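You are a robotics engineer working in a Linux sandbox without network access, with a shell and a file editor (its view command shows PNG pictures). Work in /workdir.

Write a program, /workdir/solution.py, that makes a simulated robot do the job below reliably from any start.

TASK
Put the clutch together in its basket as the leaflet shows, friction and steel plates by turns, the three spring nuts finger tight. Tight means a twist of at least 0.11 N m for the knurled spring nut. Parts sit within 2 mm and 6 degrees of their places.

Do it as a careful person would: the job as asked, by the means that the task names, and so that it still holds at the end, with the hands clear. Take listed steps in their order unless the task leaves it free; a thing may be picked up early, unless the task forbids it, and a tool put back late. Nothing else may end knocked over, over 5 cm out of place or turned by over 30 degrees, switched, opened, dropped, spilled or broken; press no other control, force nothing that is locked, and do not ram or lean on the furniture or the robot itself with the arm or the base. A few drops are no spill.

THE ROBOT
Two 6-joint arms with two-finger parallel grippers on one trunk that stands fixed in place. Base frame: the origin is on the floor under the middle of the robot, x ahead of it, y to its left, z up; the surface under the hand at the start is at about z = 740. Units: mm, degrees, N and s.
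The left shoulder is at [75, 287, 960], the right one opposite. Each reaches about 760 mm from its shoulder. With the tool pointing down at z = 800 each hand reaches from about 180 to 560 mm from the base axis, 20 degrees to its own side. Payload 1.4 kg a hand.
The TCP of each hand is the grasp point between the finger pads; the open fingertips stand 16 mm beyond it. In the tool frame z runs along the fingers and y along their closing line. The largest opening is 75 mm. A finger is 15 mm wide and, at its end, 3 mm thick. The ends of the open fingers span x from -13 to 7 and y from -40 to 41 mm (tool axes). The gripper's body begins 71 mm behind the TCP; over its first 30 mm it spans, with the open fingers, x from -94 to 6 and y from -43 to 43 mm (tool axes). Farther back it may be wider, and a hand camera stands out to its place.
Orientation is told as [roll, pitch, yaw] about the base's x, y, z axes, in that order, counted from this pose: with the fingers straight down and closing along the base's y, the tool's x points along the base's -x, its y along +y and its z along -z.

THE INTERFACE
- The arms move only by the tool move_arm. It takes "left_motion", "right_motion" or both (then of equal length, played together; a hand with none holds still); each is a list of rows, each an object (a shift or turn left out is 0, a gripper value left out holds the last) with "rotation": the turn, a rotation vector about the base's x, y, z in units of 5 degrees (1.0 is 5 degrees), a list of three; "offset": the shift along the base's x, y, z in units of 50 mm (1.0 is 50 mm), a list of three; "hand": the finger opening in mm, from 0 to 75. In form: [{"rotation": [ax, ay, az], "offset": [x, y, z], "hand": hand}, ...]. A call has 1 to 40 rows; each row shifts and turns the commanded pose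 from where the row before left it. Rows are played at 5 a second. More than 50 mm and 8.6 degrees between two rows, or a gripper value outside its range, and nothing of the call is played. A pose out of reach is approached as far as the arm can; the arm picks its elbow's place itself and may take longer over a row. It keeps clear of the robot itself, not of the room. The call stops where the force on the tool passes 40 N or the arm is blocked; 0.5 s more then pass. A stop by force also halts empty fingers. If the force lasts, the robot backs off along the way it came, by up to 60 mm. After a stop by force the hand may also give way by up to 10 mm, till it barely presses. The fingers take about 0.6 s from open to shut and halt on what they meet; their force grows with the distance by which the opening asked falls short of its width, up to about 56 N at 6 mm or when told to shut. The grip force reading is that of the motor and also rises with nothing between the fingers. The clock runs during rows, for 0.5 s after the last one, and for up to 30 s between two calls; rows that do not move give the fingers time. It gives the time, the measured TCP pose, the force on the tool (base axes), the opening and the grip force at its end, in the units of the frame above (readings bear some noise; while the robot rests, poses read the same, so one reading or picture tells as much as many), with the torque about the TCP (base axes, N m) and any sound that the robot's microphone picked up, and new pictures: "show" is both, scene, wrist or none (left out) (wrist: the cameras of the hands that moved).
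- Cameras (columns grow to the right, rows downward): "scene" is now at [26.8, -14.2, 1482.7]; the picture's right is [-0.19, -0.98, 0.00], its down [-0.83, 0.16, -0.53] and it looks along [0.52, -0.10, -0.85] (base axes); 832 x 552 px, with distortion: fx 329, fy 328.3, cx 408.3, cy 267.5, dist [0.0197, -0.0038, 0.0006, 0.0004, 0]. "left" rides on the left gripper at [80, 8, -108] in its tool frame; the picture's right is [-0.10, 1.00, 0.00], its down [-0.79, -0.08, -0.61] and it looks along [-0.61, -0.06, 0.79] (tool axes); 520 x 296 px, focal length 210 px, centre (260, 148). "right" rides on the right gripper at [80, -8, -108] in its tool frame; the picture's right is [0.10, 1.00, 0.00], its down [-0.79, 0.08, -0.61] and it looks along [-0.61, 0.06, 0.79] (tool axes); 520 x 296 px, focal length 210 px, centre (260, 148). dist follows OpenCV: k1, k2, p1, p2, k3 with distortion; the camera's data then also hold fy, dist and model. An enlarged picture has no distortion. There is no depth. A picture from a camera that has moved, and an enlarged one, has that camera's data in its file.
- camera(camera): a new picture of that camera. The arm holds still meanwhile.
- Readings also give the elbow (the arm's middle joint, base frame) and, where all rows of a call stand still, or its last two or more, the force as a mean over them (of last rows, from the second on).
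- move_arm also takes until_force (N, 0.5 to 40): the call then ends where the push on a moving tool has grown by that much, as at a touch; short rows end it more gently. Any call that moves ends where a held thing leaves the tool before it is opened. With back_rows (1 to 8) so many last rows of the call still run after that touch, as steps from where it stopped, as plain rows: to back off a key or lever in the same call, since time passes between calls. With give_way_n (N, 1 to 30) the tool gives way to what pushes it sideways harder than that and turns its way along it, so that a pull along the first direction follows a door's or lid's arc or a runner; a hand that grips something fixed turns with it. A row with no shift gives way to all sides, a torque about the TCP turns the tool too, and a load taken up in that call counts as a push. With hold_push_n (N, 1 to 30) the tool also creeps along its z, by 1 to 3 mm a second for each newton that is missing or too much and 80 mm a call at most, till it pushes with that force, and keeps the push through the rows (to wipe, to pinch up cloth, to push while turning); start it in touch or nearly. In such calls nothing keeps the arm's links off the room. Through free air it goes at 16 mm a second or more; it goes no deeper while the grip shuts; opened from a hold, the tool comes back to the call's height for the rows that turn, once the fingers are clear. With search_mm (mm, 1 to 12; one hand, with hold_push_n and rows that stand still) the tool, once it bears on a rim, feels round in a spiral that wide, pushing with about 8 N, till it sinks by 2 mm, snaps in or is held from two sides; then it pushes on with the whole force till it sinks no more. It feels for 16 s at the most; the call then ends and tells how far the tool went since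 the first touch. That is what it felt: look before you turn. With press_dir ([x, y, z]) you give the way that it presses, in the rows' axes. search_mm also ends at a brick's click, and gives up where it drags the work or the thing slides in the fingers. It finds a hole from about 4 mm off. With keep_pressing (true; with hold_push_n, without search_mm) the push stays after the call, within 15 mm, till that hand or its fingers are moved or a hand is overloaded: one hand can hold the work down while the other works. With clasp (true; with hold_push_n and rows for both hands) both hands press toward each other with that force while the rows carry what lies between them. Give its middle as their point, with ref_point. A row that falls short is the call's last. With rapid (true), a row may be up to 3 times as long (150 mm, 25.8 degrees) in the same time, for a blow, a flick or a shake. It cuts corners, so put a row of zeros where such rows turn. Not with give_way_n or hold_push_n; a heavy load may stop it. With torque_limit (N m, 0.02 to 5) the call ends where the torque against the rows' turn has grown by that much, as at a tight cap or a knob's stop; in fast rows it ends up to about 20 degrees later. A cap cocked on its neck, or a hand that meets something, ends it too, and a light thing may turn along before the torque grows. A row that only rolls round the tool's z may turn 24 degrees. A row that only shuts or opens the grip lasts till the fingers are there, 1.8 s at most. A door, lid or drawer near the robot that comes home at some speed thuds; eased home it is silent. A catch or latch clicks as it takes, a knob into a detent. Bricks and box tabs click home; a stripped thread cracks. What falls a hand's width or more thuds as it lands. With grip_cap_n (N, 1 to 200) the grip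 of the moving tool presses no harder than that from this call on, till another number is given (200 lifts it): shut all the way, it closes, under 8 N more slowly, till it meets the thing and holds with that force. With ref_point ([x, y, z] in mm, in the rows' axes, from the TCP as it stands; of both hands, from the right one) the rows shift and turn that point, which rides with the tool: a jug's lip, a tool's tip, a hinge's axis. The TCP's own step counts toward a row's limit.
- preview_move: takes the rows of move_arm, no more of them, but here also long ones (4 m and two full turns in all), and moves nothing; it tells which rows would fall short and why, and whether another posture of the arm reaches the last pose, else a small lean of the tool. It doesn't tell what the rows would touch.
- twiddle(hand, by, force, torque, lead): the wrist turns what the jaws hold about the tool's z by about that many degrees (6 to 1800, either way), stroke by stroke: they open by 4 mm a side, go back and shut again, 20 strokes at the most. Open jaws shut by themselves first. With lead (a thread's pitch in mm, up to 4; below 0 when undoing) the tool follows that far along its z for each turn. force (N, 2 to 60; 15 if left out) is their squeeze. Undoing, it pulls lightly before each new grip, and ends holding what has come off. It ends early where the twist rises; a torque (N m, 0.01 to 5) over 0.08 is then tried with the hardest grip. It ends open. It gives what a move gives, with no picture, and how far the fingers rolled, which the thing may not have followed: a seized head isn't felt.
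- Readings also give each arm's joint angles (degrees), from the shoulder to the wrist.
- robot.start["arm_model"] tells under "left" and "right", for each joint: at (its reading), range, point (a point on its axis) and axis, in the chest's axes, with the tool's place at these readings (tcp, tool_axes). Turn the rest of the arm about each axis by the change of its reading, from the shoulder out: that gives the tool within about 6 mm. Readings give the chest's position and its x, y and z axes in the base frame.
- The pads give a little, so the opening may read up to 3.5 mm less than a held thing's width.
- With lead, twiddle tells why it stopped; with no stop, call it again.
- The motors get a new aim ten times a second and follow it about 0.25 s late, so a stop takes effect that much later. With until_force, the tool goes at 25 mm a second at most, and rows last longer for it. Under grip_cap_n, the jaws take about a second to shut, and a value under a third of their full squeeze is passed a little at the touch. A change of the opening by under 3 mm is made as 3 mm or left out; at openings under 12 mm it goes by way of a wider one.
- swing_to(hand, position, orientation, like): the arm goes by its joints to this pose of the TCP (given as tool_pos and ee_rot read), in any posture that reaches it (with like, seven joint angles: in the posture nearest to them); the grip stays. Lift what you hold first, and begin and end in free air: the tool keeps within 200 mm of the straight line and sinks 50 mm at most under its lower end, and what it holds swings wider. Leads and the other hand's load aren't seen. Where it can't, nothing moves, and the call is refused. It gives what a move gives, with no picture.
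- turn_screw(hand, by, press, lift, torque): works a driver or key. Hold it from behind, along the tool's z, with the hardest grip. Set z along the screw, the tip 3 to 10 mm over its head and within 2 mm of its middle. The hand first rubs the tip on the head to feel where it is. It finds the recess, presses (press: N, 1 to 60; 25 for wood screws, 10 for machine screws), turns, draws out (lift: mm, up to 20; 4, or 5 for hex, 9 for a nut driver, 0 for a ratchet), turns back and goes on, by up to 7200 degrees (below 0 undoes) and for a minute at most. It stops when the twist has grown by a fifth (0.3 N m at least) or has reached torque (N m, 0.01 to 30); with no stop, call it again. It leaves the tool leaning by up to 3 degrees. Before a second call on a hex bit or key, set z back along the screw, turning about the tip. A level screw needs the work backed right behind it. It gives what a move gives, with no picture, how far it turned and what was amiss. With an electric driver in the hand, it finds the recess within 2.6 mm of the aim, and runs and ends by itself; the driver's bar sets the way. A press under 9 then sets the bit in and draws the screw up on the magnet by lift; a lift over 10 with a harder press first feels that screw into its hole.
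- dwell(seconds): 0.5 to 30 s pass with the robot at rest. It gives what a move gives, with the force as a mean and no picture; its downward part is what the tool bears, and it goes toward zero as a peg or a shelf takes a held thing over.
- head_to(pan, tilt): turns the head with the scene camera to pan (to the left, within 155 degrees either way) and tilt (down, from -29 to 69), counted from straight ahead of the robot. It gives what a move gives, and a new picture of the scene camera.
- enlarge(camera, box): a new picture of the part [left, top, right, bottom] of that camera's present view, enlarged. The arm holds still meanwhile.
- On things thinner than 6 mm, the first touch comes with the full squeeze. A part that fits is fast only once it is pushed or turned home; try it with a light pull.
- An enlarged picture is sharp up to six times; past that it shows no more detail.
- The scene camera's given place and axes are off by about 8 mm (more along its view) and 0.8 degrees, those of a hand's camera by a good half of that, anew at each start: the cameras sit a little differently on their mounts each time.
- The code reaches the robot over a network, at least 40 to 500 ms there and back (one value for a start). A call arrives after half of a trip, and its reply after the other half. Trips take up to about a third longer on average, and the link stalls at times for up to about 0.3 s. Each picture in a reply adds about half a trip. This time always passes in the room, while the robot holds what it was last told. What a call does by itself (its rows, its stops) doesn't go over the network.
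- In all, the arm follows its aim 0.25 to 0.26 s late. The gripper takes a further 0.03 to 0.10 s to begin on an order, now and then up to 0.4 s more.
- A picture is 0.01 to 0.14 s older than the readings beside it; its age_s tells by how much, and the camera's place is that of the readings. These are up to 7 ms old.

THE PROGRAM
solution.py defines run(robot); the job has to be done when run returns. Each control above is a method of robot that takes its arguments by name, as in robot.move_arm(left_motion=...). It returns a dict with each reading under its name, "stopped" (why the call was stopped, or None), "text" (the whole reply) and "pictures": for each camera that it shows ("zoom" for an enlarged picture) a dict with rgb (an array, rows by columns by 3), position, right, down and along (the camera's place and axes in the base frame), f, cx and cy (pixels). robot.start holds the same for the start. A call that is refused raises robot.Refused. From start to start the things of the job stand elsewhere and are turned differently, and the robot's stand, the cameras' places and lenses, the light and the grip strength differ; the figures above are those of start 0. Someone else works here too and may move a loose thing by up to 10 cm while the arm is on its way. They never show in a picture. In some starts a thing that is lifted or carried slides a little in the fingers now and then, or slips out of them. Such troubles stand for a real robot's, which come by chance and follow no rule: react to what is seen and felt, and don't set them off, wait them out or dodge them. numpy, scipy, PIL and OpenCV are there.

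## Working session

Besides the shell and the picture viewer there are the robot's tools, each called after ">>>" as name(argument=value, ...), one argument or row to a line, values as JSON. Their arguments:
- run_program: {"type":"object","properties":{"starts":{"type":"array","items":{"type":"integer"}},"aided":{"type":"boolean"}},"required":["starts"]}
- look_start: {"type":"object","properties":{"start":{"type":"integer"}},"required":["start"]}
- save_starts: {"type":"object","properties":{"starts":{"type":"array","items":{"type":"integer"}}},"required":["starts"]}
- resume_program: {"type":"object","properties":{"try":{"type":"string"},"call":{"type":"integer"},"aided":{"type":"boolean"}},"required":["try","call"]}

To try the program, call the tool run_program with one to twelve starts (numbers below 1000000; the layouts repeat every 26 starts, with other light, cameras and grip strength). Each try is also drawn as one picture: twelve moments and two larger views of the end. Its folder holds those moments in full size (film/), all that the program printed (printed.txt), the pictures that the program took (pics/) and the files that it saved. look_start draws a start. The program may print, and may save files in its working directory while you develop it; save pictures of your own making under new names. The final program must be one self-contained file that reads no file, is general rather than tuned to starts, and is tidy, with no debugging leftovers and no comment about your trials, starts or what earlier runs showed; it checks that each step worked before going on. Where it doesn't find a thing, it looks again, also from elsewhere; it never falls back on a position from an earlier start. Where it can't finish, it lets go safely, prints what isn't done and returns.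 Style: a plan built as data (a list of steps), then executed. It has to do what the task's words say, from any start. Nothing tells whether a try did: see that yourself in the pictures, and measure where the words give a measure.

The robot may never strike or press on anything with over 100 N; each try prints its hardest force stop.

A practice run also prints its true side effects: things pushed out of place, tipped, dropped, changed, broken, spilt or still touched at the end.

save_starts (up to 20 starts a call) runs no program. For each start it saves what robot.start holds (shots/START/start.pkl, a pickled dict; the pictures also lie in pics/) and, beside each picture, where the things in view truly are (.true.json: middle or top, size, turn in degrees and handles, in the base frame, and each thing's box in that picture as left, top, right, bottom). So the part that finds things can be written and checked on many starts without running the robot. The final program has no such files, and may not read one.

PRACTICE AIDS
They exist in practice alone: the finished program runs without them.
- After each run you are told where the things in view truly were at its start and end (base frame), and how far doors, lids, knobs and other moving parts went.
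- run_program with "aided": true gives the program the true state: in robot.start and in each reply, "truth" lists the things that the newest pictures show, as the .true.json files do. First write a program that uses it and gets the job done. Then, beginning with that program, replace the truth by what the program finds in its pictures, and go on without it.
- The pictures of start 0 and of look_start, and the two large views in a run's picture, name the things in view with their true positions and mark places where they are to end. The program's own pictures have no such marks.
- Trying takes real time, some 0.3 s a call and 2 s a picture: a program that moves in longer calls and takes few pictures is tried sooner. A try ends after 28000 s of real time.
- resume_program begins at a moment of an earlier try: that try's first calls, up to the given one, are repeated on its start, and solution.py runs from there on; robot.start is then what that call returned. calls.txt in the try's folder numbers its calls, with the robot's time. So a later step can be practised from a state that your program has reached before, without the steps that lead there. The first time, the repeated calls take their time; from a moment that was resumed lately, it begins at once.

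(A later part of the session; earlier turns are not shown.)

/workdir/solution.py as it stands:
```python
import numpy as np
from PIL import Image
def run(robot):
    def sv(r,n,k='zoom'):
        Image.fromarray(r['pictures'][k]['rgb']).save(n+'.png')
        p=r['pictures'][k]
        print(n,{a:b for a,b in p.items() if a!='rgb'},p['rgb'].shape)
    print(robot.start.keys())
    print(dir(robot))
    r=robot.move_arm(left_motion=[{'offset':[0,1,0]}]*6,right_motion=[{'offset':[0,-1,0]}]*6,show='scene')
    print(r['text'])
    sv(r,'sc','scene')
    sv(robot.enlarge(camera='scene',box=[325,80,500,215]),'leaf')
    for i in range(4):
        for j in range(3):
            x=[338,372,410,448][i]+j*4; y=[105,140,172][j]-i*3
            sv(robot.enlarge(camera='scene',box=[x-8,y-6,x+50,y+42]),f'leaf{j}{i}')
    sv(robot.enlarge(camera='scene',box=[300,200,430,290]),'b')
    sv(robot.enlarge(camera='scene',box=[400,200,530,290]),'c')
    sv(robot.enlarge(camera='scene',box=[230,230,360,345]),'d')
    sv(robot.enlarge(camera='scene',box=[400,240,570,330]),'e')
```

View /workdir/pics/a.png

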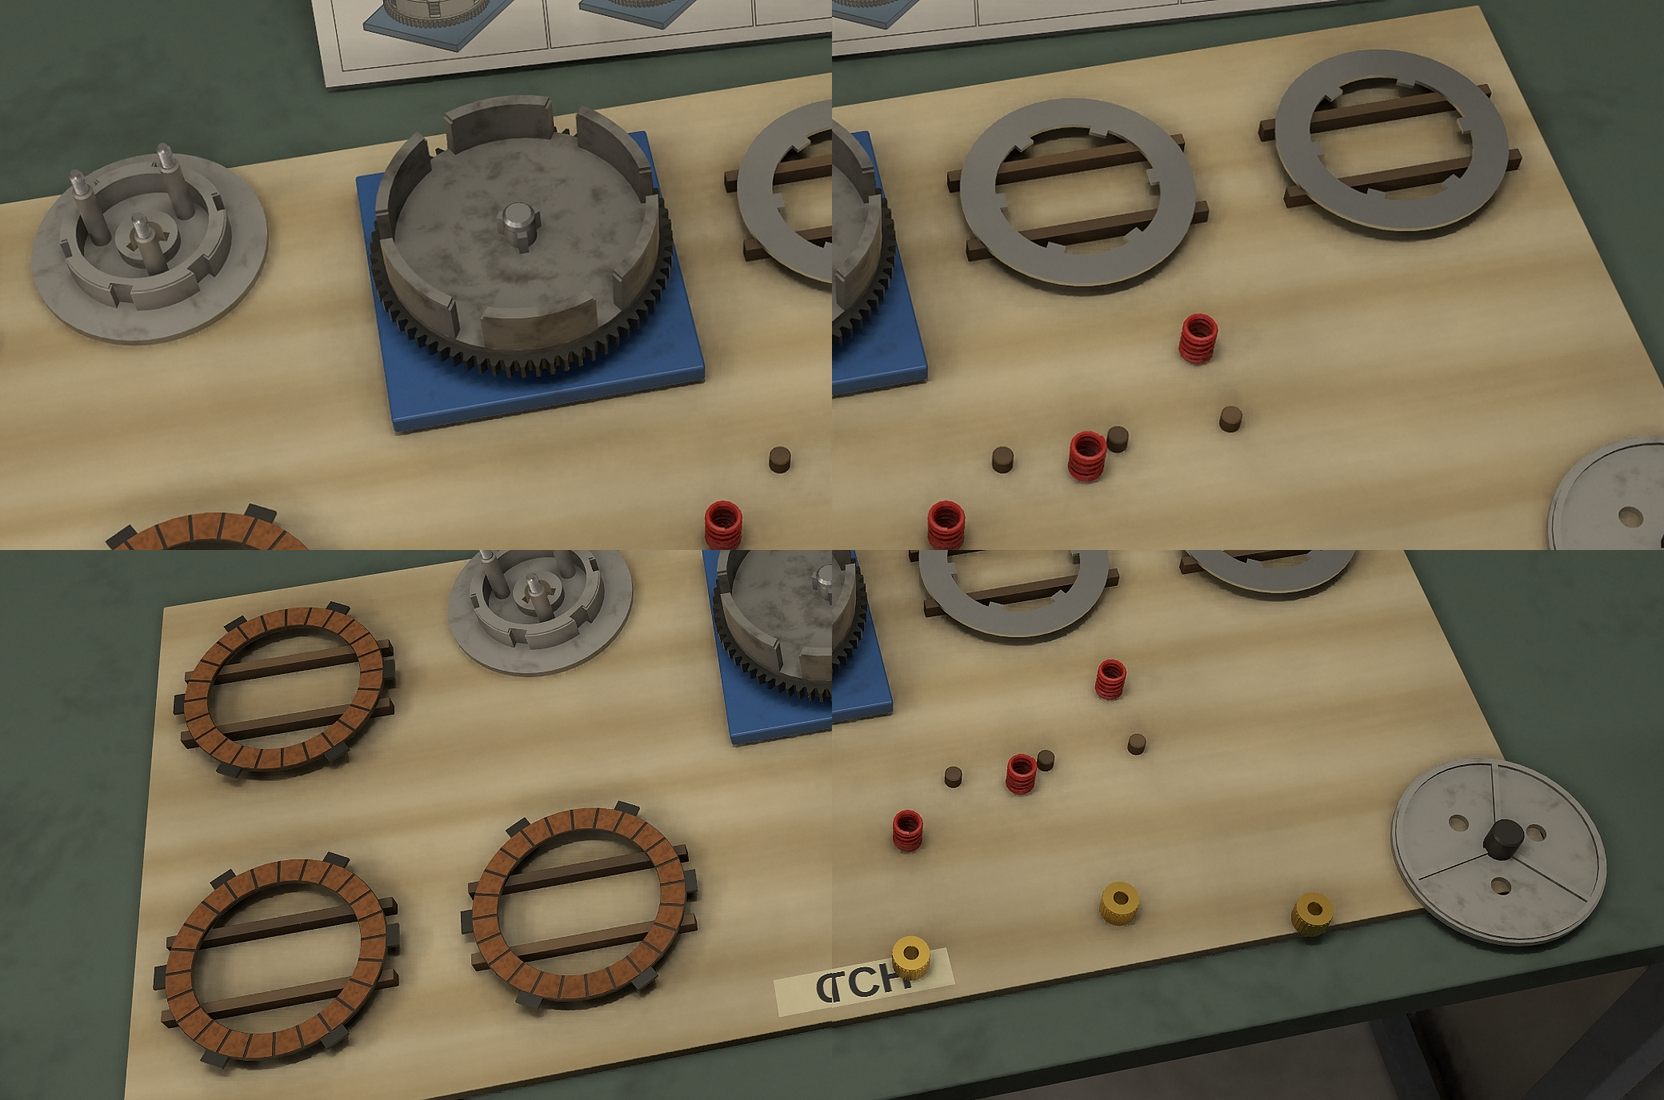

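View /workdir/pics/b.png

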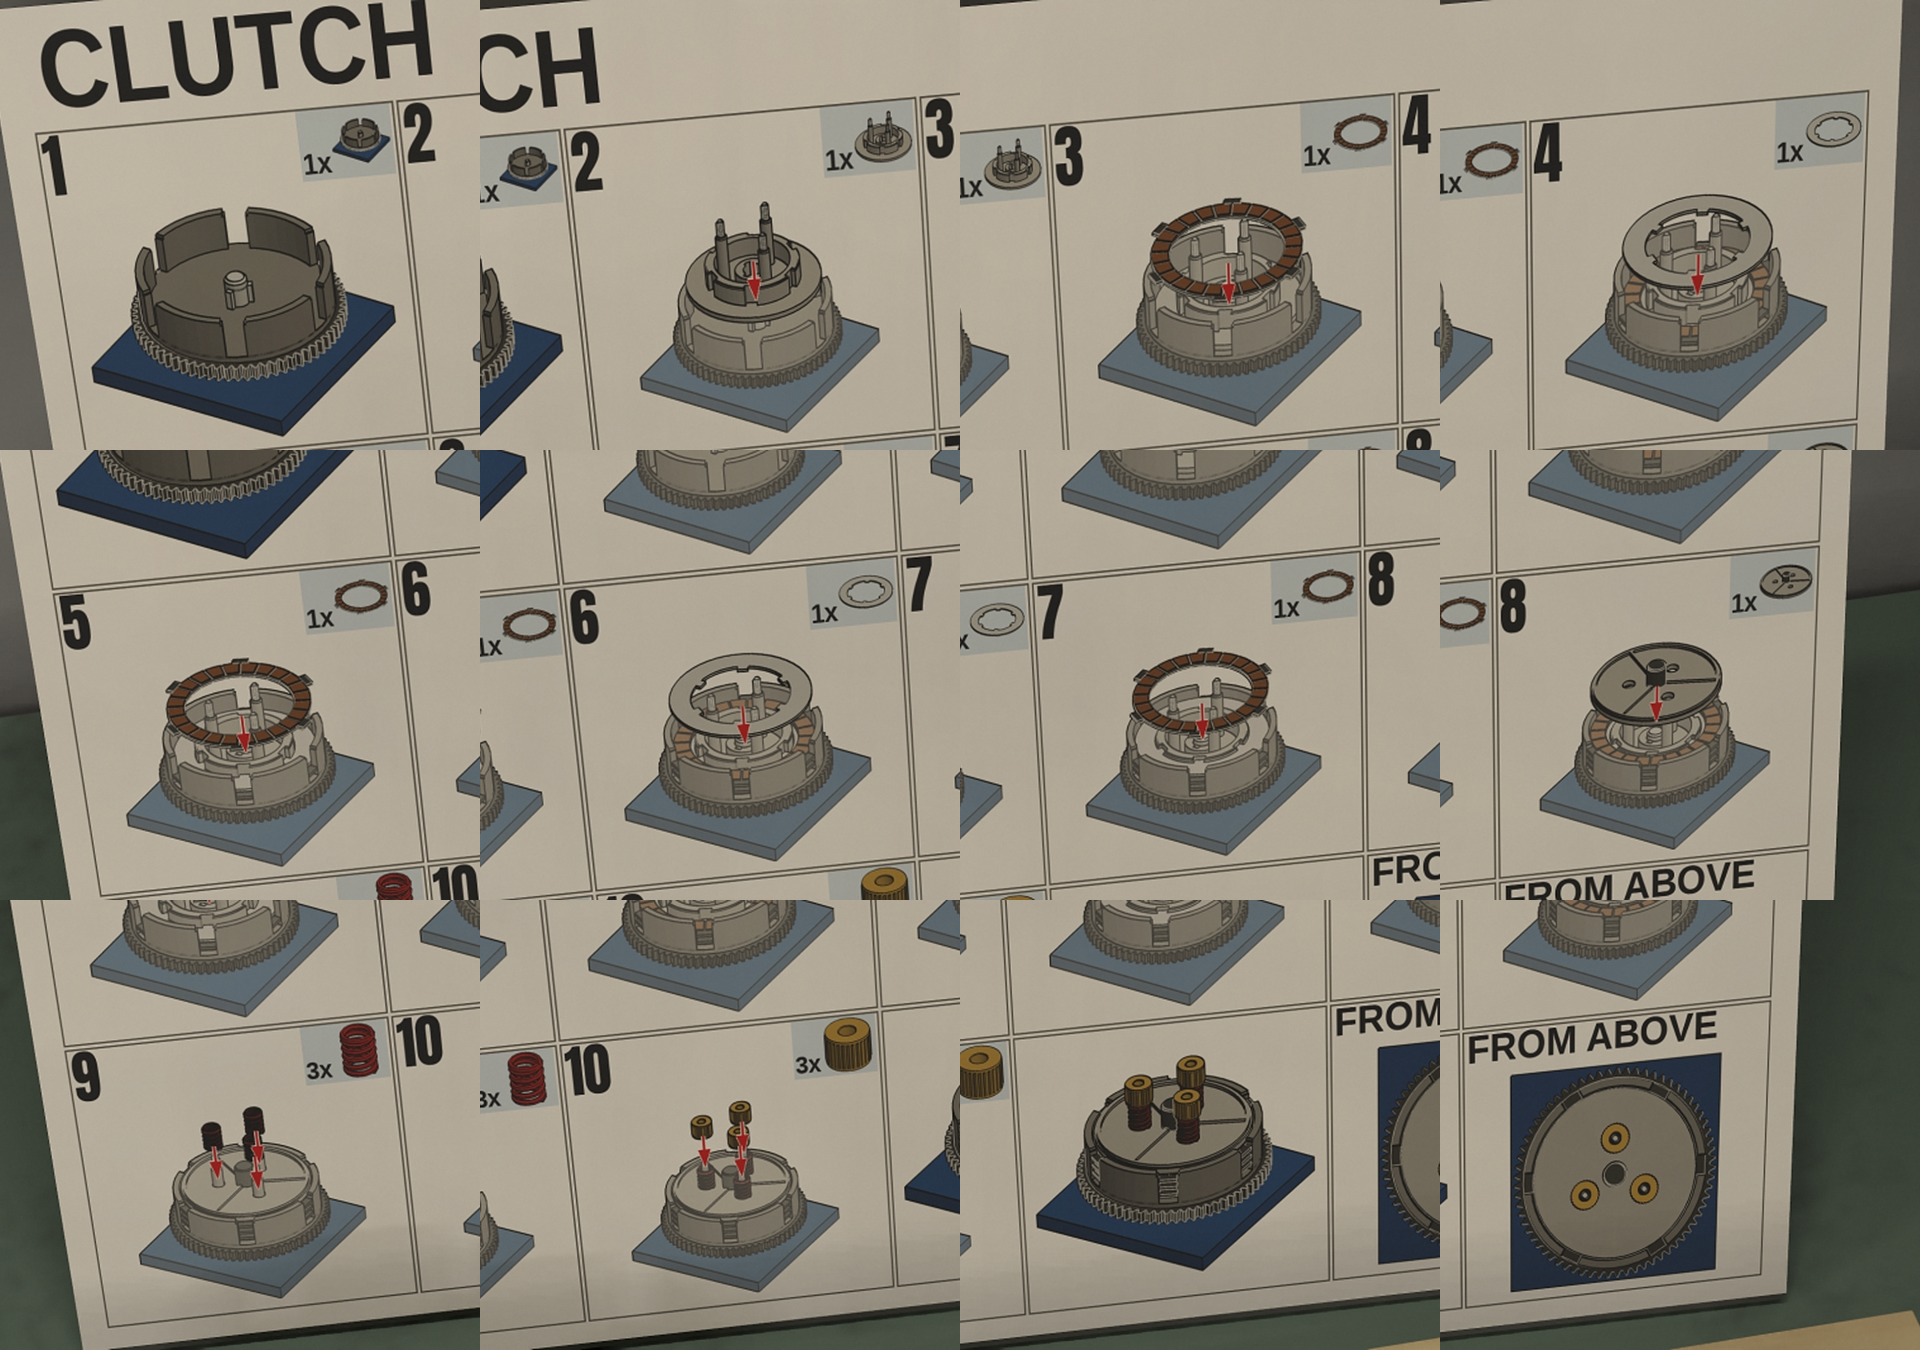

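```bash
cd /workdir; cat > dump.py <<'E'
import json,pickle,sys,glob,numpy as np
for s in range(13):
    seen={}
    for c in ['scene','left','right']:
        for t in json.load(open(f'shots/{s}/pics/000_{c}.true.json'))['things']:
            seen[(t['name'],tuple(t['centre']))]=t
    st=pickle.load(open(f'shots/{s}/start.pkl','rb'))
    g=lambda n:[(*map(int,k[1]),int(seen[k]['yaw'])) for k in sorted(seen) if k[0]==n]
    print(s,'B',g('clutch basket'),'H',g('clutch hub'),'P',g('pressure plate'),'L',g('leaflet'),st['left_tool_pos'],st['right_tool_pos'],st['chest position'],st['head pan, tilt'])
    p=st['pictures']
    print('    ',[(c,p[c]['f'],p[c]['rgb'].shape,np.round(p[c]['position'])) for c in p], 'N',g('knurled spring nut'),'S',g('clutch spring'))
E
python3 dump.py; python3 -c "import numba" ; python3 -c "import mujoco"; pip list 2>/dev/null; free -g
```

```text
0 B [(565, -50, 778, -90)] H [(619, 114, 775, 101)] P [(353, -403, 759, -170)] L [] [267.1, 72.6, 980.6] [310.5, -245.0, 979.9] [0.1, 0.0, 959.9] [-11.0, 58.2]
     [('scene', 329.0, (552, 832, 3), array([  27.,  -14., 1483.])), ('right', 209.6, (296, 520, 3), array([ 230., -254., 1087.])), ('left', 209.6, (296, 520, 3), array([ 184.,   82., 1087.]))] N [(335, -296, 755, -109), (352, -96, 755, 162), (360, -204, 755, -100)] S [(420, -109, 759, 171), (441, -174, 759, -63), (489, -236, 759, -149)]
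1 B [(615, 0, 778, -90)] H [(704, 169, 775, 11)] P [(404, -379, 759, 54)] L [] [317.4, 100.4, 980.7] [326.2, -222.0, 1006.2] [0.0, -0.2, 959.9] [-6.9, 56.4]
     [('scene', 358.2, (552, 832, 3), array([  30.,   -9., 1485.])), ('right', 209.6, (296, 520, 3), array([ 246., -231., 1114.])), ('left', 209.6, (296, 520, 3), array([ 237.,  110., 1089.]))] N [(405, -78, 755, -132), (424, -207, 755, 6), (440, -116, 755, -94)] S [(480, -190, 759, -172), (500, -90, 759, -90), (537, -129, 759, -13)]
2 B [(565, 0, 778, -90)] H [(671, 175, 773, 93)] P [(417, -378, 759, 120)] L [] [262.3, 75.9, 980.6] [292.4, -162.4, 1019.8] [-0.1, 0.2, 959.8] [2.0, 59.3]
     [('scene', 321.2, (552, 832, 3), array([  27.,    2., 1482.])), ('right', 209.6, (296, 520, 3), array([ 212., -171., 1128.])), ('left', 209.6, (296, 520, 3), array([ 182.,   86., 1089.]))] N [(311, -209, 746, 27), (372, -72, 755, -179), (418, -156, 755, -68)] S [(450, -140, 759, -90), (450, -90, 759, -90), (485, -174, 759, 25)]
3 B [(515, -100, 778, -90)] H [(600, 57, 775, 73)] P [(316, -392, 759, 11)] L [(749, -323, 873, -86)] [275.2, 12.9, 981.3] [329.1, -272.1, 979.2] [0.0, 0.1, 960.0] [-17.7, 61.2]
     [('scene', 347.6, (552, 832, 3), array([  21.,  -21., 1479.])), ('right', 209.6, (296, 520, 3), array([ 249., -279., 1088.])), ('left', 209.6, (296, 520, 3), array([ 193.,   21., 1089.]))] N [(312, -193, 755, 170), (355, -228, 755, 88), (365, -298, 755, -4)] S [(408, -301, 759, -123), (415, -176, 759, 77), (449, -233, 759, 26)]
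4 B [(565, -100, 778, -90)] H [(580, 55, 775, -90)] P [(382, -440, 759, -172)] L [] [273.1, -0.2, 981.7] [311.5, -244.9, 979.8] [0.1, 0.1, 960.0] [-15.3, 59.7]
     [('scene', 407.1, (552, 832, 3), array([  24.,  -19., 1481.])), ('right', 209.6, (296, 520, 3), array([ 230., -254., 1087.])), ('left', 209.6, (296, 520, 3), array([ 193.,    9., 1090.]))] N [(343, -313, 755, 14), (411, -255, 755, 87), (428, -152, 755, -176)] S [(450, -190, 759, -90), (453, -277, 759, 37), (488, -225, 759, -79)]
5 B [(565, 0, 778, -90)] H [(580, 155, 775, -90)] P [(354, -305, 759, 109)] L [] [310.1, 123.7, 980.9] [242.8, -485.4, 978.9] [-0.0, 0.2, 960.0] [8.1, 53.9]
     [('scene', 320.6, (552, 832, 3), array([  33.,   11., 1488.])), ('right', 209.6, (296, 520, 3), array([ 163., -491., 1087.])), ('left', 209.6, (296, 520, 3), array([ 230.,  133., 1089.]))] N [(354, -210, 755, -174), (380, -156, 755, 102), (391, -41, 755, -126)] S [(427, -59, 759, 168), (460, -267, 759, 50), (480, -149, 759, 141)]
6 B [(615, -50, 778, -90)] H [(676, 88, 775, 93)] P [(476, -384, 759, 154)] L [] [287.0, 423.7, 978.3] [321.1, -229.6, 980.0] [-0.1, 0.0, 960.1] [4.7, 53.3]
     [('scene', 384.9, (552, 832, 3), array([  34.,    7., 1489.])), ('right', 209.6, (296, 520, 3), array([ 241., -239., 1088.])), ('left', 209.6, (296, 520, 3), array([ 208.,  429., 1088.]))] N [(407, -159, 755, -19), (435, -269, 755, 110), (450, -116, 755, 28)] S [(497, -102, 759, -19), (522, -184, 759, -109), (527, -235, 759, -102)]
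7 B [(615, 0, 778, -90)] H [(630, 155, 775, -90)] P [(454, -364, 759, 47)] L [] [278.8, 435.6, 1007.0] [299.5, -144.1, 979.3] [-0.0, -0.1, 960.1] [-0.4, 56.0]
     [('scene', 363.6, (552, 832, 3), array([  31.,   -0., 1486.])), ('right', 209.6, (296, 520, 3), array([ 220., -153., 1088.])), ('left', 209.6, (296, 520, 3), array([ 200.,  441., 1117.]))] N [(383, -141, 755, -67), (385, -246, 755, -114), (413, -62, 755, -27)] S [(473, -159, 759, -59), (529, -234, 759, -155), (535, -106, 759, 31)]
8 B [(615, 0, 778, -90)] H [(630, 155, 775, -90)] P [(464, -376, 759, 39)] L [] [307.9, 130.5, 980.9] [296.2, -152.9, 979.3] [-0.2, 0.0, 960.0] [-9.1, 57.4]
     [('scene', 434.9, (552, 832, 3), array([  28.,  -12., 1484.])), ('right', 209.6, (296, 520, 3), array([ 217., -162., 1088.])), ('left', 209.6, (296, 520, 3), array([ 227.,  140., 1088.]))] N [(400, -191, 755, 105), (424, -139, 755, -93), (435, -47, 755, -98)] S [(479, -46, 759, -90), (492, -100, 759, 151), (500, -190, 759, -90)]
9 B [(615, -100, 778, -90)] H [(688, 51, 775, 83)] P [(422, -431, 759, 3)] L [] [274.4, 14.4, 1003.4] [296.8, -260.9, 1003.6] [0.1, -0.1, 960.0] [-9.1, 55.3]
     [('scene', 399.5, (552, 832, 3), array([  31.,  -12., 1487.])), ('right', 209.6, (296, 520, 3), array([ 216., -270., 1111.])), ('left', 209.6, (296, 520, 3), array([ 193.,   23., 1111.]))] N [(364, -287, 749, 86), (422, -274, 755, -134), (481, -152, 755, -77)] S [(500, -190, 759, -90), (543, -302, 759, -167), (552, -236, 759, 155)]
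10 B [(615, -100, 778, -90)] H [(630, 55, 775, -90)] P [(462, -450, 759, -172)] L [] [295.9, 398.5, 976.9] [325.9, -258.6, 980.2] [0.0, -0.0, 959.8] [-8.3, 55.5]
     [('scene', 373.5, (552, 832, 3), array([  31.,  -11., 1486.])), ('right', 209.6, (296, 520, 3), array([ 249., -267., 1090.])), ('left', 209.6, (296, 520, 3), array([ 219.,  404., 1088.]))] N [(382, -301, 755, -62), (410, -222, 755, 100), (493, -141, 755, 76)] S [(527, -273, 759, 148), (534, -198, 759, 14), (539, -323, 759, -90)]
11 B [(615, 50, 778, -90)] H [(719, 196, 774, 89)] P [(430, -231, 759, 92)] L [] [298.5, 149.2, 1003.8] [317.3, -107.4, 980.5] [-0.0, 0.2, 959.9] [10.0, 56.2]
     [('scene', 367.0, (552, 832, 3), array([  30.,   13., 1485.])), ('right', 209.6, (296, 520, 3), array([ 237., -116., 1088.])), ('left', 209.6, (296, 520, 3), array([ 218.,  158., 1112.]))] N [(384, -142, 755, 18), (398, -63, 755, 121), (440, -40, 755, -90)] S [(461, -113, 759, -17), (488, 17, 759, -25), (540, -83, 759, -78)]
12 B [(565, 0, 778, -90)] H [(646, 158, 775, -163)] P [(387, -327, 759, -18)] L [] [320.0, 105.3, 979.7] [292.7, -159.2, 979.3] [-0.1, 0.0, 960.1] [-1.6, 58.7]
     [('scene', 342.0, (552, 832, 3), array([  28.,   -2., 1482.])), ('right', 209.6, (296, 520, 3), array([ 214., -168., 1088.])), ('left', 209.6, (296, 520, 3), array([ 239.,  112., 1087.]))] N [(321, -139, 751, 111), (358, -186, 755, -73), (397, -19, 755, -134)] S [(448, -38, 759, -161), (451, -206, 759, -107), (495, -110, 759, 45)]
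               total        used        free      shared  buff/cache   available
Mem:               3           0           3           0           0           3
Swap:              0           0           0Traceback (most recent call last):
  File "<string>", line 1, in <module>
    import numba
ModuleNotFoundError: No module named 'numba'
```

```bash
mkdir -p /workdir/dev; cd /workdir; cat > dev/kin.py <<'E'
import numpy as np, math
from scipy.spatial.transform import Rotation as Rot
R0 = np.diag([-1.0, 1.0, -1.0])
def rv(v):
    return Rot.from_rotvec(np.asarray(v, float)).as_matrix()
def logr(R):
    return Rot.from_matrix(R).as_rotvec()
def rpy(a):
    return Rot.from_euler('xyz', a, degrees=True).as_matrix() @ R0
def to_rpy(R):
    return Rot.from_matrix(R @ R0).as_euler('xyz', degrees=True)
def tool(az, tilt):
    return rpy([0, -tilt, az])
USED = [0, 1, 3, 4, 5, 6]
class Chain:
    def __init__(s, m, chest):
        s.at = np.array(m['at'])[USED]; s.lim = np.array(m['range'])[USED]
        s.pt = np.array(m['point'])[USED] + chest
        s.ax = np.array(m['axis'])[USED]; s.ax /= np.linalg.norm(s.ax, axis=1)[:, None]
        s.tcp = np.array(m['tcp']) + chest
        s.R = Rot.from_matrix(np.array(m['tool_axes']).T).as_matrix()
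    def fk(s, q, jac=False):
        R = np.eye(3); t = np.zeros(3); P = []; A = []
        Rs = Rot.from_rotvec(s.ax * np.radians(q - s.at)[:, None]).as_matrix()
        for i in range(6):
            P.append(R @ s.pt[i] + t); A.append(R @ s.ax[i])
            t = t + R @ (s.pt[i] - Rs[i] @ s.pt[i]); R = R @ Rs[i]
        p = R @ s.tcp + t
        if jac:
            A = np.array(A); P = np.array(P)
            return p, R @ s.R, np.vstack([np.cross(A, p - P).T, A.T]) * math.pi / 180
        return p, R @ s.R
    def ik(s, p, R, q=None, elbow=14.0):
        q = s.at.copy() if q is None else np.array(q, float)
        lo = s.lim[:, 0].copy(); lo[2] = elbow
        for _ in range(60):
            a, B, J = s.fk(q, True)
            e = np.r_[p - a, logr(R @ B.T) * 200]; J[3:] *= 200
            if np.abs(e).max() < 0.005: break
            d = np.linalg.solve(J.T @ J + 0.01 * np.eye(6), J.T @ e)
            q = np.clip(q + d * min(1, 25 / np.abs(d).max()), lo, s.lim[:, 1])
        return q, np.linalg.norm(e)
E
cat > dev/t1.py <<'E'
import pickle,sys; sys.path.insert(0,'dev')
from kin import *
st=pickle.load(open('shots/0/start.pkl','rb'))
C={h:Chain(st['arm_model'][h],np.array([0,0,960.])) for h in ('left','right')}
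print(C['left'].fk(np.array([-17.3, -4.1,108.2, 75.4, 89.3, -17.4]))[0],[260.7, 374.0, 980.9])
print(C['right'].fk(np.array([-39.9, 23.7, 75.5, 79.7, 89.7, -39.6]))[0],[309.1, -544.3, 980.4])
c=C['right']
np.set_printoptions(precision=0,suppress=True)
for z in (760,830):
  print('z',z)
  for tilt in (0,20,30,35,40,45,50,60,-20,-30,-45,-60,-75):
    row=[]
    for phi in ((0,15,30,45,60) if tilt>=0 else (90,100,110,120,130,140)):
        q=c.ik(np.array([400,-300,z]),tool(phi/2,tilt/2))[0];best=0
        for r in range(400,760,4):
            q2,e=c.ik(np.array([60+r,-300,z]),tool(phi,tilt),q,25)
            if e<0.1: q=q2;best=r
        row.append((phi,best))
    print(tilt,row)
E
python3 dev/t1.py
```

```text
[260.6001915  374.14961355 981.01010288] [260.7, 374.0, 980.9]
[ 309.70525213 -544.29230109  980.74325156] [309.1, -544.3, 980.4]
z 760
0 [(0, 488), (15, 488), (30, 492), (45, 500), (60, 508)]
20 [(0, 572), (15, 568), (30, 564), (45, 560), (60, 552)]
30 [(0, 612), (15, 612), (30, 600), (45, 588), (60, 568)]
35 [(0, 632), (15, 628), (30, 620), (45, 604), (60, 580)]
40 [(0, 652), (15, 648), (30, 636), (45, 616), (60, 588)]
45 [(0, 672), (15, 668), (30, 652), (45, 628), (60, 596)]
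50 [(0, 688), (15, 684), (30, 668), (45, 640), (60, 604)]
60 [(0, 716), (15, 712), (30, 692), (45, 664), (60, 620)]
-20 [(90, 516), (100, 540), (110, 564), (120, 584), (130, 0), (140, 0)]
-30 [(90, 508), (100, 536), (110, 568), (120, 596), (130, 416), (140, 0)]
-45 [(90, 488), (100, 528), (110, 568), (120, 608), (130, 416), (140, 0)]
-60 [(90, 452), (100, 508), (110, 564), (120, 616), (130, 0), (140, 0)]
-75 [(90, 0), (100, 464), (110, 560), (120, 448), (130, 0), (140, 0)]
z 830
0 [(0, 476), (15, 476), (30, 480), (45, 488), (60, 496)]
20 [(0, 560), (15, 560), (30, 556), (45, 548), (60, 540)]
30 [(0, 604), (15, 600), (30, 592), (45, 580), (60, 560)]
35 [(0, 624), (15, 620), (30, 612), (45, 592), (60, 568)]
40 [(0, 644), (15, 640), (30, 628), (45, 608), (60, 580)]
45 [(0, 664), (15, 660), (30, 648), (45, 624), (60, 588)]
50 [(0, 684), (15, 680), (30, 664), (45, 636), (60, 596)]
60 [(0, 716), (15, 712), (30, 692), (45, 664), (60, 616)]
-20 [(90, 512), (100, 532), (110, 556), (120, 576), (130, 0), (140, 0)]
-30 [(90, 504), (100, 532), (110, 564), (120, 592), (130, 416), (140, 0)]
-45 [(90, 488), (100, 528), (110, 568), (120, 612), (130, 416), (140, 0)]
-60 [(90, 444), (100, 516), (110, 572), (120, 616), (130, 0), (140, 0)]
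-75 [(90, 0), (100, 464), (110, 576), (120, 448), (130, 0), (140, 0)]
```

```bash
cd /workdir; cat > dev/base.py <<'E'
from PIL import Image
import pickle
np.set_printoptions(precision=2, suppress=True, linewidth=200)
class Rig:
    def __init__(s, robot):
        s.robot = robot; s.last = robot.start
        s.cmd = {h: s.pose(h) for h in ('left', 'right')}
        if 'arm_model' in robot.start:
            s.chain = {h: Chain(robot.start['arm_model'][h], np.array(robot.start['chest position'])) for h in ('left', 'right')}
    def pose(s, h):
        return np.array(s.last[h + '_tool_pos']), rpy(s.last[h + '_ee_rot'])
    def q(s, h): return np.array(s.last[h + '_joint angles'])[USED]
    def rows(s, a, b, step=40, turn=7, n=1, hand=None):
        d = b[0] - a[0]; w = np.degrees(logr(b[1] @ a[1].T))
        n = max(n, int(np.ceil(np.linalg.norm(d) / step)), int(np.ceil(np.linalg.norm(w) / turn)))
        r = {'offset': list(d / n / 50), 'rotation': list(w / n / 5)}
        if hand is not None: r['hand'] = hand
        return [dict(r) for _ in range(n)]
    def go(s, h, p, R, step=40, turn=7, hand=None, **kw):
        b = (np.array(p, float), R)
        s.last = s.robot.move_arm(**{h + '_motion': s.rows(s.cmd[h], b, step, turn, hand=hand)}, **kw)
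        s.cmd[h] = b
        return s.last
    def err(s, h):
        p, R = s.pose(h)
        return p - s.cmd[h][0], np.degrees(logr(R @ s.cmd[h][1].T))
def sv(r, n, k='zoom'):
    p = r['pictures'][k]
    Image.fromarray(p['rgb']).save(n + '.png')
    pickle.dump(p, open(n + '.pkl', 'wb'))
E
cat > dev/e1.py <<'E'
def run(robot):
    g = Rig(robot)
    for tilt in (0, 30, 40, 45):
      for r in ({0:(470,485,495),30:(590,605,615),40:(630,645,655),45:(650,665,675)}[tilt]):
        az=28
        p=np.array([60+r*np.cos(np.radians(az)),-300+r*np.sin(np.radians(az)),830])
        t=robot.preview_move(right_motion=g.rows(g.cmd['right'],(p,tool(az,tilt))))
        print(tilt,r,g.chain['right'].ik(p,tool(az,tilt)),t['text'][:300])
    g.go('left',[300,330,1000],tool(0,0))
    g.go('right',[560,-150,900],tool(17,40))
    print(g.last['text']); print(g.err('right'))
    h='right'
    for k in range(3):
        g.last=robot.dwell(seconds=1); print('dwell',*g.err(h))
    g.last=robot.move_arm(right_motion=[{}]); print('zero',*g.err(h))
    for ax in range(3):
        for d in [1]*6+[-1]*10+[1]*4:
            p=g.cmd[h][0].copy(); p[ax]+=d
            g.go(h,p,g.cmd[h][1]); print(ax,d,g.pose(h)[0],*g.err(h),g.q(h),g.last[h+'_contact_force'])
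    g.go('left',[470,130,950],tool(-70,25))
    r=robot.camera(camera='left'); sv(r,'l','left')
    r=robot.camera(camera='right'); sv(r,'r','right')
    r=robot.camera(camera='scene'); sv(r,'s','scene')
    sv(robot.enlarge(camera='scene',box=[380,150,560,270]),'sz')
    sv(robot.enlarge(camera='right',box=[160,90,360,204]),'rz')
E
cat dev/kin.py dev/base.py dev/e1.py > solution.py
```

```text
(no output)
```

>>> run_program(
  starts=[0],
)

```text
start 0: the program ran to its end; ended at 82 s after 84 calls; force stops 0; side effects: none; picture: runs/004_start0/film.png
truly, at the start (base frame, mm): clutch hub middle [619.0, 114.0, 775.0], turned 101.0 degrees; friction plate middle [580.0, 255.0, 760.0], turned -90.0 degrees; steel clutch plate middle [580.0, -205.0, 759.0], turned -90.0 degrees; friction plate middle [415.0, 255.0, 760.0], turned -90.0 degrees; steel clutch plate middle [580.0, -355.0, 759.0], turned -90.0 degrees; friction plate middle [415.0, 105.0, 760.0], turned -90.0 degrees; pressure plate middle [353.0, -403.0, 759.0], turned -170.0 degrees; clutch spring middle [420.0, -109.0, 759.0], turned 171.0 degrees; clutch spring middle [441.0, -174.0, 759.0], turned -63.0 degrees; clutch spring middle [489.0, -236.0, 759.0], turned -149.0 degrees; knurled spring nut middle [352.0, -96.0, 755.0], turned 162.0 degrees; knurled spring nut middle [360.0, -204.0, 755.0], turned -100.0 degrees; knurled spring nut middle [335.0, -296.0, 755.0], turned -109.0 degrees; clutch parts board middle [495.0, -50.0, 749.0], turned -90.0 degrees; clutch basket middle [565.0, -50.0, 778.0], turned -90.0 degrees
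truly, at the end (base frame, mm): clutch hub middle [619.0, 114.0, 775.0], turned 101.0 degrees; friction plate middle [580.0, 255.0, 760.0], turned -90.0 degrees; steel clutch plate middle [580.0, -205.0, 759.0], turned -90.0 degrees; friction plate middle [415.0, 255.0, 760.0], turned -90.0 degrees; steel clutch plate middle [580.0, -355.0, 759.0], turned -90.0 degrees; friction plate middle [415.0, 105.0, 760.0], turned -90.0 degrees; pressure plate middle [353.0, -403.0, 759.0], turned -170.0 degrees; clutch spring middle [420.0, -109.0, 759.0], turned 171.0 degrees; clutch spring middle [441.0, -174.0, 759.0], turned -63.0 degrees; clutch spring middle [489.0, -236.0, 759.0], turned -149.0 degrees; knurled spring nut middle [352.0, -96.0, 755.0], turned 162.0 degrees; knurled spring nut middle [360.0, -204.0, 755.0], turned -100.0 degrees; knurled spring nut middle [335.0, -296.0, 755.0], turned -109.0 degrees; clutch basket middle [565.0, -50.0, 778.0], turned -90.0 degrees; clutch parts board middle [495.0, -50.0, 749.0], turned -90.0 degrees; leaflet middle [787.0, -190.0, 873.0], turned -93.0 degrees

1 1 [ 559.3 -150.2  896.9] [-0.7  0.8 -3.1] [-0.25  0.55 -0.16] [16.7 32.3 88.3 20.  90.  -0.1] [6.5, 2.0, -0.4]
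1 1 [ 559.3 -150.6  896.7] [-0.7 -0.6 -3.3] [-0.25  0.55 -0.16] [16.7 32.3 88.3 20.  89.9 -0.2] [1.3, 0.2, -0.8]
2 1 [ 559.3 -150.5  896.6] [-0.7 -0.5 -4.4] [-0.25  0.55 -0.16] [16.7 32.3 88.3 20.  90.  -0.1] [0.6, 0.7, -0.5]
2 1 [ 559.3 -150.5  896.7] [-0.7 -0.5 -5.3] [-0.25  0.55 -0.16] [16.7 32.3 88.3 20.  90.  -0.1] [0.0, 1.3, -1.6]
2 1 [ 559.3 -150.4  896.8] [-0.7 -0.4 -6.2] [-0.25  0.55 -0.16] [16.7 32.3 88.2 20.1 90.  -0.1] [-0.4, 0.3, -1.5]
2 1 [ 559.3 -150.4  896.8] [-0.7 -0.4 -7.2] [-0.25  0.55 -0.16] [16.7 32.3 88.2 20.1 90.  -0.1] [-0.1, -0.6, -2.2]
2 1 [ 559.1 -150.3  896.9] [-0.9 -0.3 -8.1] [-0.25  0.55 -0.16] [16.7 32.3 88.2 20.1 90.  -0.1] [-2.6, 0.3, -2.7]
2 1 [ 558.9 -150.6  896.8] [-1.1 -0.6 -9.2] [-0.28  0.65 -0.16] [16.7 32.3 88.2 20.2 89.9 -0.2] [-1.4, 0.2, -3.5]
2 -1 [ 558.9 -150.5  896.7] [-1.1 -0.5 -8.3] [-0.28  0.65 -0.16] [16.7 32.3 88.2 20.2 90.  -0.2] [-1.2, -0.2, -1.8]
2 -1 [ 558.9 -150.5  896.7] [-1.1 -0.5 -7.3] [-0.28  0.65 -0.16] [16.7 32.3 88.2 20.2 90.  -0.2] [-0.6, 0.8, -1.6]
2 -1 [ 558.9 -150.5  896.6] [-1.1 -0.5 -6.4] [-0.28  0.65 -0.16] [16.7 32.3 88.2 20.2 90.  -0.1] [-0.2, 0.3, -1.4]
2 -1 [ 558.9 -150.4  896.5] [-1.1 -0.4 -5.5] [-0.28  0.65 -0.16] [16.7 32.3 88.3 20.1 90.  -0.1] [1.4, 1.5, -1.6]
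2 -1 [ 558.9 -150.4  896.5] [-1.1 -0.4 -4.5] [-0.28  0.65 -0.16] [16.7 32.3 88.3 20.1 90.  -0.1] [1.4, 0.2, -1.1]
2 -1 [ 559.  -150.5  896.4] [-1.  -0.5 -3.6] [-0.28  0.65 -0.16] [16.7 32.3 88.3 20.1 90.  -0.1] [1.6, 1.5, 0.5]
2 -1 [ 558.9 -150.5  896.4] [-1.1 -0.5 -2.6] [-0.28  0.65 -0.16] [16.7 32.3 88.3 20.1 90.  -0.1] [1.0, 1.4, 0.1]
2 -1 [ 559.  -150.4  896.4] [-1.  -0.4 -1.6] [-0.28  0.65 -0.16] [16.7 32.3 88.3 20.1 90.  -0.1] [2.0, 0.8, 1.1]
2 -1 [ 559.3 -150.3  896.5] [-0.7 -0.3 -0.5] [-0.25  0.55 -0.16] [16.7 32.3 88.3 20.  90.  -0.1] [2.2, 0.4, 1.0]
2 -1 [ 558.5 -150.3  895.3] [-1.5 -0.3 -0.7] [-0.28  0.65 -0.16] [16.7 32.3 88.5 19.8 90.  -0.1] [-1.4, 0.2, 0.0]
2 1 [ 558.5 -150.3  895.6] [-1.5 -0.3 -1.4] [-0.25  0.55 -0.16] [16.7 32.3 88.5 19.8 90.  -0.1] [1.1, 0.0, 0.4]
2 1 [ 558.5 -150.4  895.6] [-1.5 -0.4 -2.4] [-0.25  0.55 -0.16] [16.7 32.3 88.5 19.8 90.  -0.1] [1.1, 1.4, 0.5]
2 1 [ 558.5 -150.4  895.7] [-1.5 -0.4 -3.3] [-0.25  0.55 -0.16] [16.7 32.3 88.5 19.8 90.  -0.1] [0.9, 0.2, -0.5]
2 1 [ 558.5 -150.4  895.7] [-1.5 -0.4 -4.3] [-0.25  0.55 -0.16] [16.7 32.3 88.5 19.8 90.  -0.1] [1.7, 0.5, -0.5]
```

```bash
cd /workdir/runs/004_start0; head -80 printed.txt | cut -c1-330; python3 -c "
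from PIL import Image
W=Image.new('RGB',(1664,1000))
W.paste(Image.open('s.png'),(0,0));W.paste(Image.open('sz.png'),(832,0))
for i,n in enumerate(['l','r','rz']): W.paste(Image.open(n+'.png'),(i*520,560));print(Image.open(n+'.png').size)
W.crop((0,0,1664,860)).save('/workdir/pics/a.png')"
```

```text
0 470 (array([28.01, 66.29, 36.52, 77.19, 90.  ,  0.01]), np.float64(0.0021960054159297767)) every row is in reach
0 485 (array([28.01, 78.28, 14.  , 88.  , 90.  ,  0.01]), np.float64(7.752261755718088)) right hand would fall short: row 8 (row 8: joint 4 at its end (1 is at the shoulder); short by 5.0 mm and 0.0 degrees; no clear posture reaches the last pose from here; it does with the tool turned by [14.0, -4.0, 0.0] degrees about the base
0 495 (array([28.01, 79.97, 14.  , 88.  , 90.  ,  0.01]), np.float64(28.05718180805274)) right hand would fall short: row 8 (row 8: joint 4 at its end (1 is at the shoulder); short by 19.0 mm and 2.0 degrees; no clear posture reaches the last pose from here; it does with the tool turned by [14.0, -4.0, 0.0] degrees about the bas
30 590 (array([28.01, 63.48, 44.3 , 42.21, 90.01,  0.01]), np.float64(0.00047014682651917494)) every row is in reach
30 605 (array([28.01, 72.19, 27.15, 50.65, 90.  ,  0.01]), np.float64(0.004509853814644898)) every row is in reach
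30 615 (array([28.01, 80.02, 14.  , 57.46, 90.  ,  0.01]), np.float64(17.93965687335126)) right hand would fall short: row 11 (row 11: the arm is stretched; short by 13.0 mm and 1.0 degrees; no clear posture reaches the last pose from here; it does with the tool turned by [13.0, -5.0, 5.0] degrees about the base axes)
40 630 (array([28.01, 64.72, 45.95, 29.33, 90.01,  0.01]), np.float64(0.0005686458108453809)) every row is in reach
40 645 (array([28.01, 72.59, 30.39, 37.01, 90.01,  0.01]), np.float64(0.002018271904049156)) every row is in reach
40 655 (array([28.01, 81.73, 14.  , 45.42, 90.01,  0.01]), np.float64(14.325543819497007)) right hand would fall short: row 12 (row 12: the arm is stretched; short by 8.0 mm and 1.0 degrees; no clear posture reaches the last pose from here; it does with the tool turned by [7.0, -13.0, 0.0] degrees about the base axes)
45 650 (array([28.01, 66.11, 45.81, 23.07, 90.01,  0.01]), np.float64(0.001117995840042894)) every row is in reach
45 665 (array([28.01, 74.05, 30.05, 30.9 , 90.01,  0.01]), np.float64(0.0028186738633198057)) every row is in reach
45 675 (array([28.01, 83.12, 14.  , 39.18, 90.01,  0.01]), np.float64(16.292129614804576)) right hand would fall short: row 12 (row 12: the arm is stretched; short by 8.0 mm and 1.0 degrees; no clear posture reaches the last pose from here; it does with the tool turned by [7.0, -13.0, 0.0] degrees about the base axes)
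clock: 8.0
left_tool_pos: [298.4, 334.4, 998.0]
left_ee_rot: [0.9, -0.7, 0.4]
left_contact_force: [-4.0, -1.6, -1.9]
left_moment: [0.13, -0.14, 0.07]
left_width: 75.1
left_gripper_force: 0.0
left_joint angles: [-6.6, 2.1, 0.0, 98.3, 78.9, 90.8, -6.2]
left_elbow: [88.9, 303.1, 1224.1]
right_tool_pos: [554.3, -153.2, 900.8]
right_ee_rot: [0.2, -39.4, 16.4]
right_contact_force: [-10.1, -3.7, -0.8]
right_moment: [-0.05, 0.15, -0.03]
right_width: 75.1
right_gripper_force: 0.1
right_joint angles: [16.5, 30.9, 0.0, 89.4, 20.4, 89.9, 0.1]
right_elbow: [209.0, -256.0, 1187.2]
right joints allow a turn about the tool's z of: [120.0, -120.0]
chest position: [0.1, 0.0, 959.9]
chest axes: [[1.0, 0.0, 0.0], [0.0, 1.0, 0.0], [0.0, 0.0, 1.0]]
head pan, tilt: [-11.0, 58.2]
(array([-5.7, -3.2,  0.8]), array([-0.03,  0.62, -0.47]))
dwell [-5.7 -3.4  0.9] [-0.13  0.69 -0.54]
dwell [-5.7 -3.4  0.9] [-0.13  0.69 -0.54]
dwell [-5.7 -3.4  0.9] [-0.13  0.69 -0.54]
zero [-5.7 -3.4  0.9] [-0.13  0.69 -0.54]
0 1 [ 557.1 -153.3  901.6] [-3.9 -3.3  1.6] [ 0.    0.52 -0.57] [16.4 31.3 88.7 20.4 89.9  0.1] [-9.4, -2.1, -2.0]
0 1 [ 558.9 -152.   902.7] [-3.1 -2.   2.7] [ 0.02  0.21 -0.54] [16.5 31.5 88.3 20.4 89.9  0.1] [-6.3, -2.4, -1.2]
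0 1 [ 561.  -151.6  902.7] [-2.  -1.6  2.7] [ 0.07  0.02 -0.54] [16.5 31.8 87.9 20.4 89.9  0.1] [-6.6, -1.4, -0.8]
0 1 [ 562.  -151.4  903.1] [-2.  -1.4  3.1] [ 0.1  -0.07 -0.54] [16.5 32.  87.6 20.4 89.9  0.1] [-6.2, -1.5, 0.0]
0 1 [ 564.1 -152.5  903. ] [-0.9 -2.5  3. ] [ 0.13 -0.17 -0.64] [16.3 32.3 87.2 20.4 89.9  0. ] [-9.3, -2.3, -1.7]
0 1 [ 564.7 -151.2  903. ] [-1.3 -1.2  3. ] [ 0.16 -0.27 -0.54] [16.4 32.4 87.  20.3 89.9  0. ] [-5.9, -1.8, -1.6]
0 -1 [ 564.7 -151.2  903. ] [-0.3 -1.2  3. ] [ 0.16 -0.27 -0.54] [16.4 32.4 87.  20.3 89.9  0. ] [-6.5, -1.8, -1.1]
0 -1 [ 564.7 -151.3  903.2] [ 0.7 -1.3  3.2] [ 0.16 -0.27 -0.54] [16.4 32.4 87.  20.3 89.9  0. ] [-1.8, -1.4, 0.7]
0 -1 [ 564.6 -150.7  903.3] [ 1.6 -0.7  3.3] [ 0.16 -0.27 -0.44] [16.5 32.3 87.  20.4 90.   0. ] [-0.3, -0.8, 0.6]
0 -1 [ 564.5 -150.7  903.4] [ 2.5 -0.7  3.4] [ 0.16 -0.27 -0.44] [16.5 32.3 87.  20.4 89.9  0. ] [2.4, 0.2, 0.4]
0 -1 [ 563.1 -151.3  902. ] [ 2.1 -1.3  2. ] [ 0.1  -0.07 -0.44] [16.4 32.3 87.3 20.3 89.9  0. ] [8.0, 2.3, 1.6]
0 -1 [ 560.4 -151.6  898.2] [ 0.4 -1.6 -1.8] [-0.14  0.48 -0.5 ] [16.5 32.3 87.9 20.3 90.   0. ] [7.0, 0.6, 2.2]
0 -1 [ 558.5 -152.2  895.7] [-0.5 -2.2 -4.3] [-0.26  0.86 -0.5 ] [16.5 32.3 88.3 20.2 90.   0. ] [5.5, 1.2, -0.6]
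0 -1 [ 557.5 -152.5  894.2] [-0.5 -2.5 -5.8] [-0.32  1.05 -0.5 ] [16.5 32.3 88.6 20.1 90.   0. ] [5.7, 1.2, -0.2]
0 -1 [ 556.7 -152.4  893.3] [-0.3 -2.4 -6.7] [-0.35  1.15 -0.5 ] [16.5 32.3 88.8 20.1 90.   0. ] [6.4, 0.9, -0.1]
0 -1 [ 555.4 -152.9  891.4] [-0.6 -2.9 -8.6] [-0.4   1.34 -0.5 ] [16.5 32.3 89.1 20.  90.   0. ] [6.5, 1.3, 0.1]
0 1 [ 555.4 -152.9  891.1] [-1.6 -2.9 -8.9] [-0.43  1.44 -0.5 ] [16.5 32.3 89.1 20.1 90.   0. ] [3.2, -0.1, -0.5]
0 1 [ 555.4 -152.9  891.2] [-2.6 -2.9 -8.8] [-0.4   1.34 -0.5 ] [16.5 32.3 89.1 20.  90.   0. ] [3.5, 0.3, -0.5]
0 1 [ 555.4 -153.1  891.1] [-3.6 -3.1 -8.9] [-0.43  1.44 -0.5 ] [16.5 32.3 89.1 20.  90.   0. ] [-0.1, -1.0, -2.7]
0 1 [ 555.6 -153.1  891.2] [-4.4 -3.1 -8.8] [-0.4   1.34 -0.5 ] [16.5 32.3 89.1 20.  90.   0. ] [-1.5, 0.1, -2.2]
1 1 [ 556.6 -152.6  892.7] [-3.4 -3.6 -7.3] [-0.35  1.15 -0.5 ] [16.5 32.3 88.9 20.  90.   0. ] [-1.7, -1.2, -1.6]
1 1 [ 556.7 -151.3  892.9] [-3.3 -3.3 -7.1] [-0.35  1.15 -0.4 ] [16.6 32.3 88.8 20.  90.   0. ] [-7.7, -2.6, -1.7]
1 1 [ 556.4 -150.6  893.5] [-3.6 -3.6 -6.5] [-0.32  1.05 -0.3 ] [16.8 32.3 88.8 20.  90.   0. ] [-1.1, -1.1, -0.9]
1 1 [ 556.4 -149.9  893.4] [-3.6 -3.9 -6.6] [-0.32  1.05 -0.2 ] [16.8 32.3 88.8 20.  90.   0.1] [-2.2, -1.0, -1.4]
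1 1 [ 556.7 -149.1  893.8] [-3.3 -4.1 -6.2] [-0.29  0.96 -0.2 ] [16.9 32.3 88.6 20.  90.   0.1] [-9.2, -3.0, -2.1]
1 1 [ 557.2 -148.   894.7] [-2.8 -4.  -5.3] [-0.26  0.86 -0.1 ] [17.  32.3 88.5 20.  90.1  0.1] [-8.1, -3.3, -2.1]
1 -1 [ 558.3 -147.7  896.4] [-1.7 -2.7 -3.6] [-0.17  0.57 -0.1 ] [17.  32.3 88.3 20.  90.   0.1] [-2.5, -0.8, -0.6]
1 -1 [ 558.7 -148.3  896.8] [-1.3 -2.3 -3.2] [-0.17  0.57 -0.1 ] [16.9 32.3 88.3 20.  90.   0. ] [3.7, 1.5, -0.9]
1 -1 [ 558.7 -148.5  896.9] [-1.3 -1.5 -3.1] [-0.1   0.6  -0.04] [16.9 32.3 88.3 20.  90.   0. ] [2.7, 0.3, 0.2]
1 -1 [ 558.7 -148.7  896.5] [-1.3 -0.7 -3.5] [-0.17  0.57 -0.2 ] [16.9 32.3 88.2 20.  90.   0. ] [-1.7, -1.2, -1.0]
1 -1 [ 558.7 -149.5  896.5] [-1.3 -0.5 -3.5] [-0.17  0.57 -0.2 ] [16.8 32.3 88.3 20.  90.   0. ] [1.3, 0.3, 0.2]
1 -1 [ 558.8 -149.9  896.5] [-1.2  0.1 -3.5] [-0.17  0.57 -0.3 ] [16.7 32.3 88.3 20.  90.   0. ] [1.4, 0.6, -0.4]
1 -1 [ 559.1 -150.4  896.5] [-0.9  0.6 -3.5] [-0.17  0.57 -0.3 ] [16.7 32.3 88.3 20.  89.9  0. ] [2.7, 1.1, -0.7]
1 -1 [ 559.1 -150.5  896.5] [-0.9  1.5 -3.5] [-0.17  0.57 -0.3 ] [16.7 32.3 88.3 20.  89.9 -0.1] [1.9, 0.8, -0.5]
1 -1 [ 559.4 -151.2  896.8] [-0.6  1.8 -3.2] [-0.17  0.57 -0.2 ] [16.6 32.3 88.3 20.  89.9 -0.2] [4.3, 2.0, 0.1]
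1 -1 [ 559.5 -151.7  896.7] [-0.5  2.3 -3.3] [-0.25  0.55 -0.26] [16.5 32.3 88.3 20.  89.9 -0.2] [2.7, 1.8, 0.4]
1 1 [ 559.5 -151.6  896.6] [-0.5  1.4 -3.4] [-0.25  0.55 -0.26] [16.5 32.3 88.3 20.  89.9 -0.2] [2.1, 1.4, 0.9]
1 1 [ 559.5 -151.5  896.6] [-0.5  0.5 -3.4] [-0.25  0.55 -0.26] [16.6 32.3 88.3 20.  89.9 -0.2] [1.6, 0.7, -0.6]
1 1 [ 559.3 -150.2  896.9] [-0.7  0.8 -3.1] [-0.25  0.55 -0.16] [16.7 32.3 88.3 20.  90.  -0.1] [6.5, 2.0, -0.4]
1 1 [ 559.3 -150.6  896.7] [-0.7 -0.6 -3.3] [-0.25  0.55 -0.16] [16.7 32.3 88.3 20.  89.9 -0.2] [1.3, 0.2, -0.8]
2 1 [ 559.3 -150.5  896.6] [-0.7 -0.5 -4.4] [-0.25  0.55 -0.16] [16.7 32.3 88.3 20.  90.  -0.1] [0.6, 0.7, -0.5]
2 1 [ 559.3 -150.5  896.7] [-0.7 -0.5 -5.3] [-0.25  0.55 -0.16] [16.7 32.3 88.3 20.  90.  -0.1] [0.0, 1.3, -1.6]
(520, 296)
(520, 296)
(520, 296)
```

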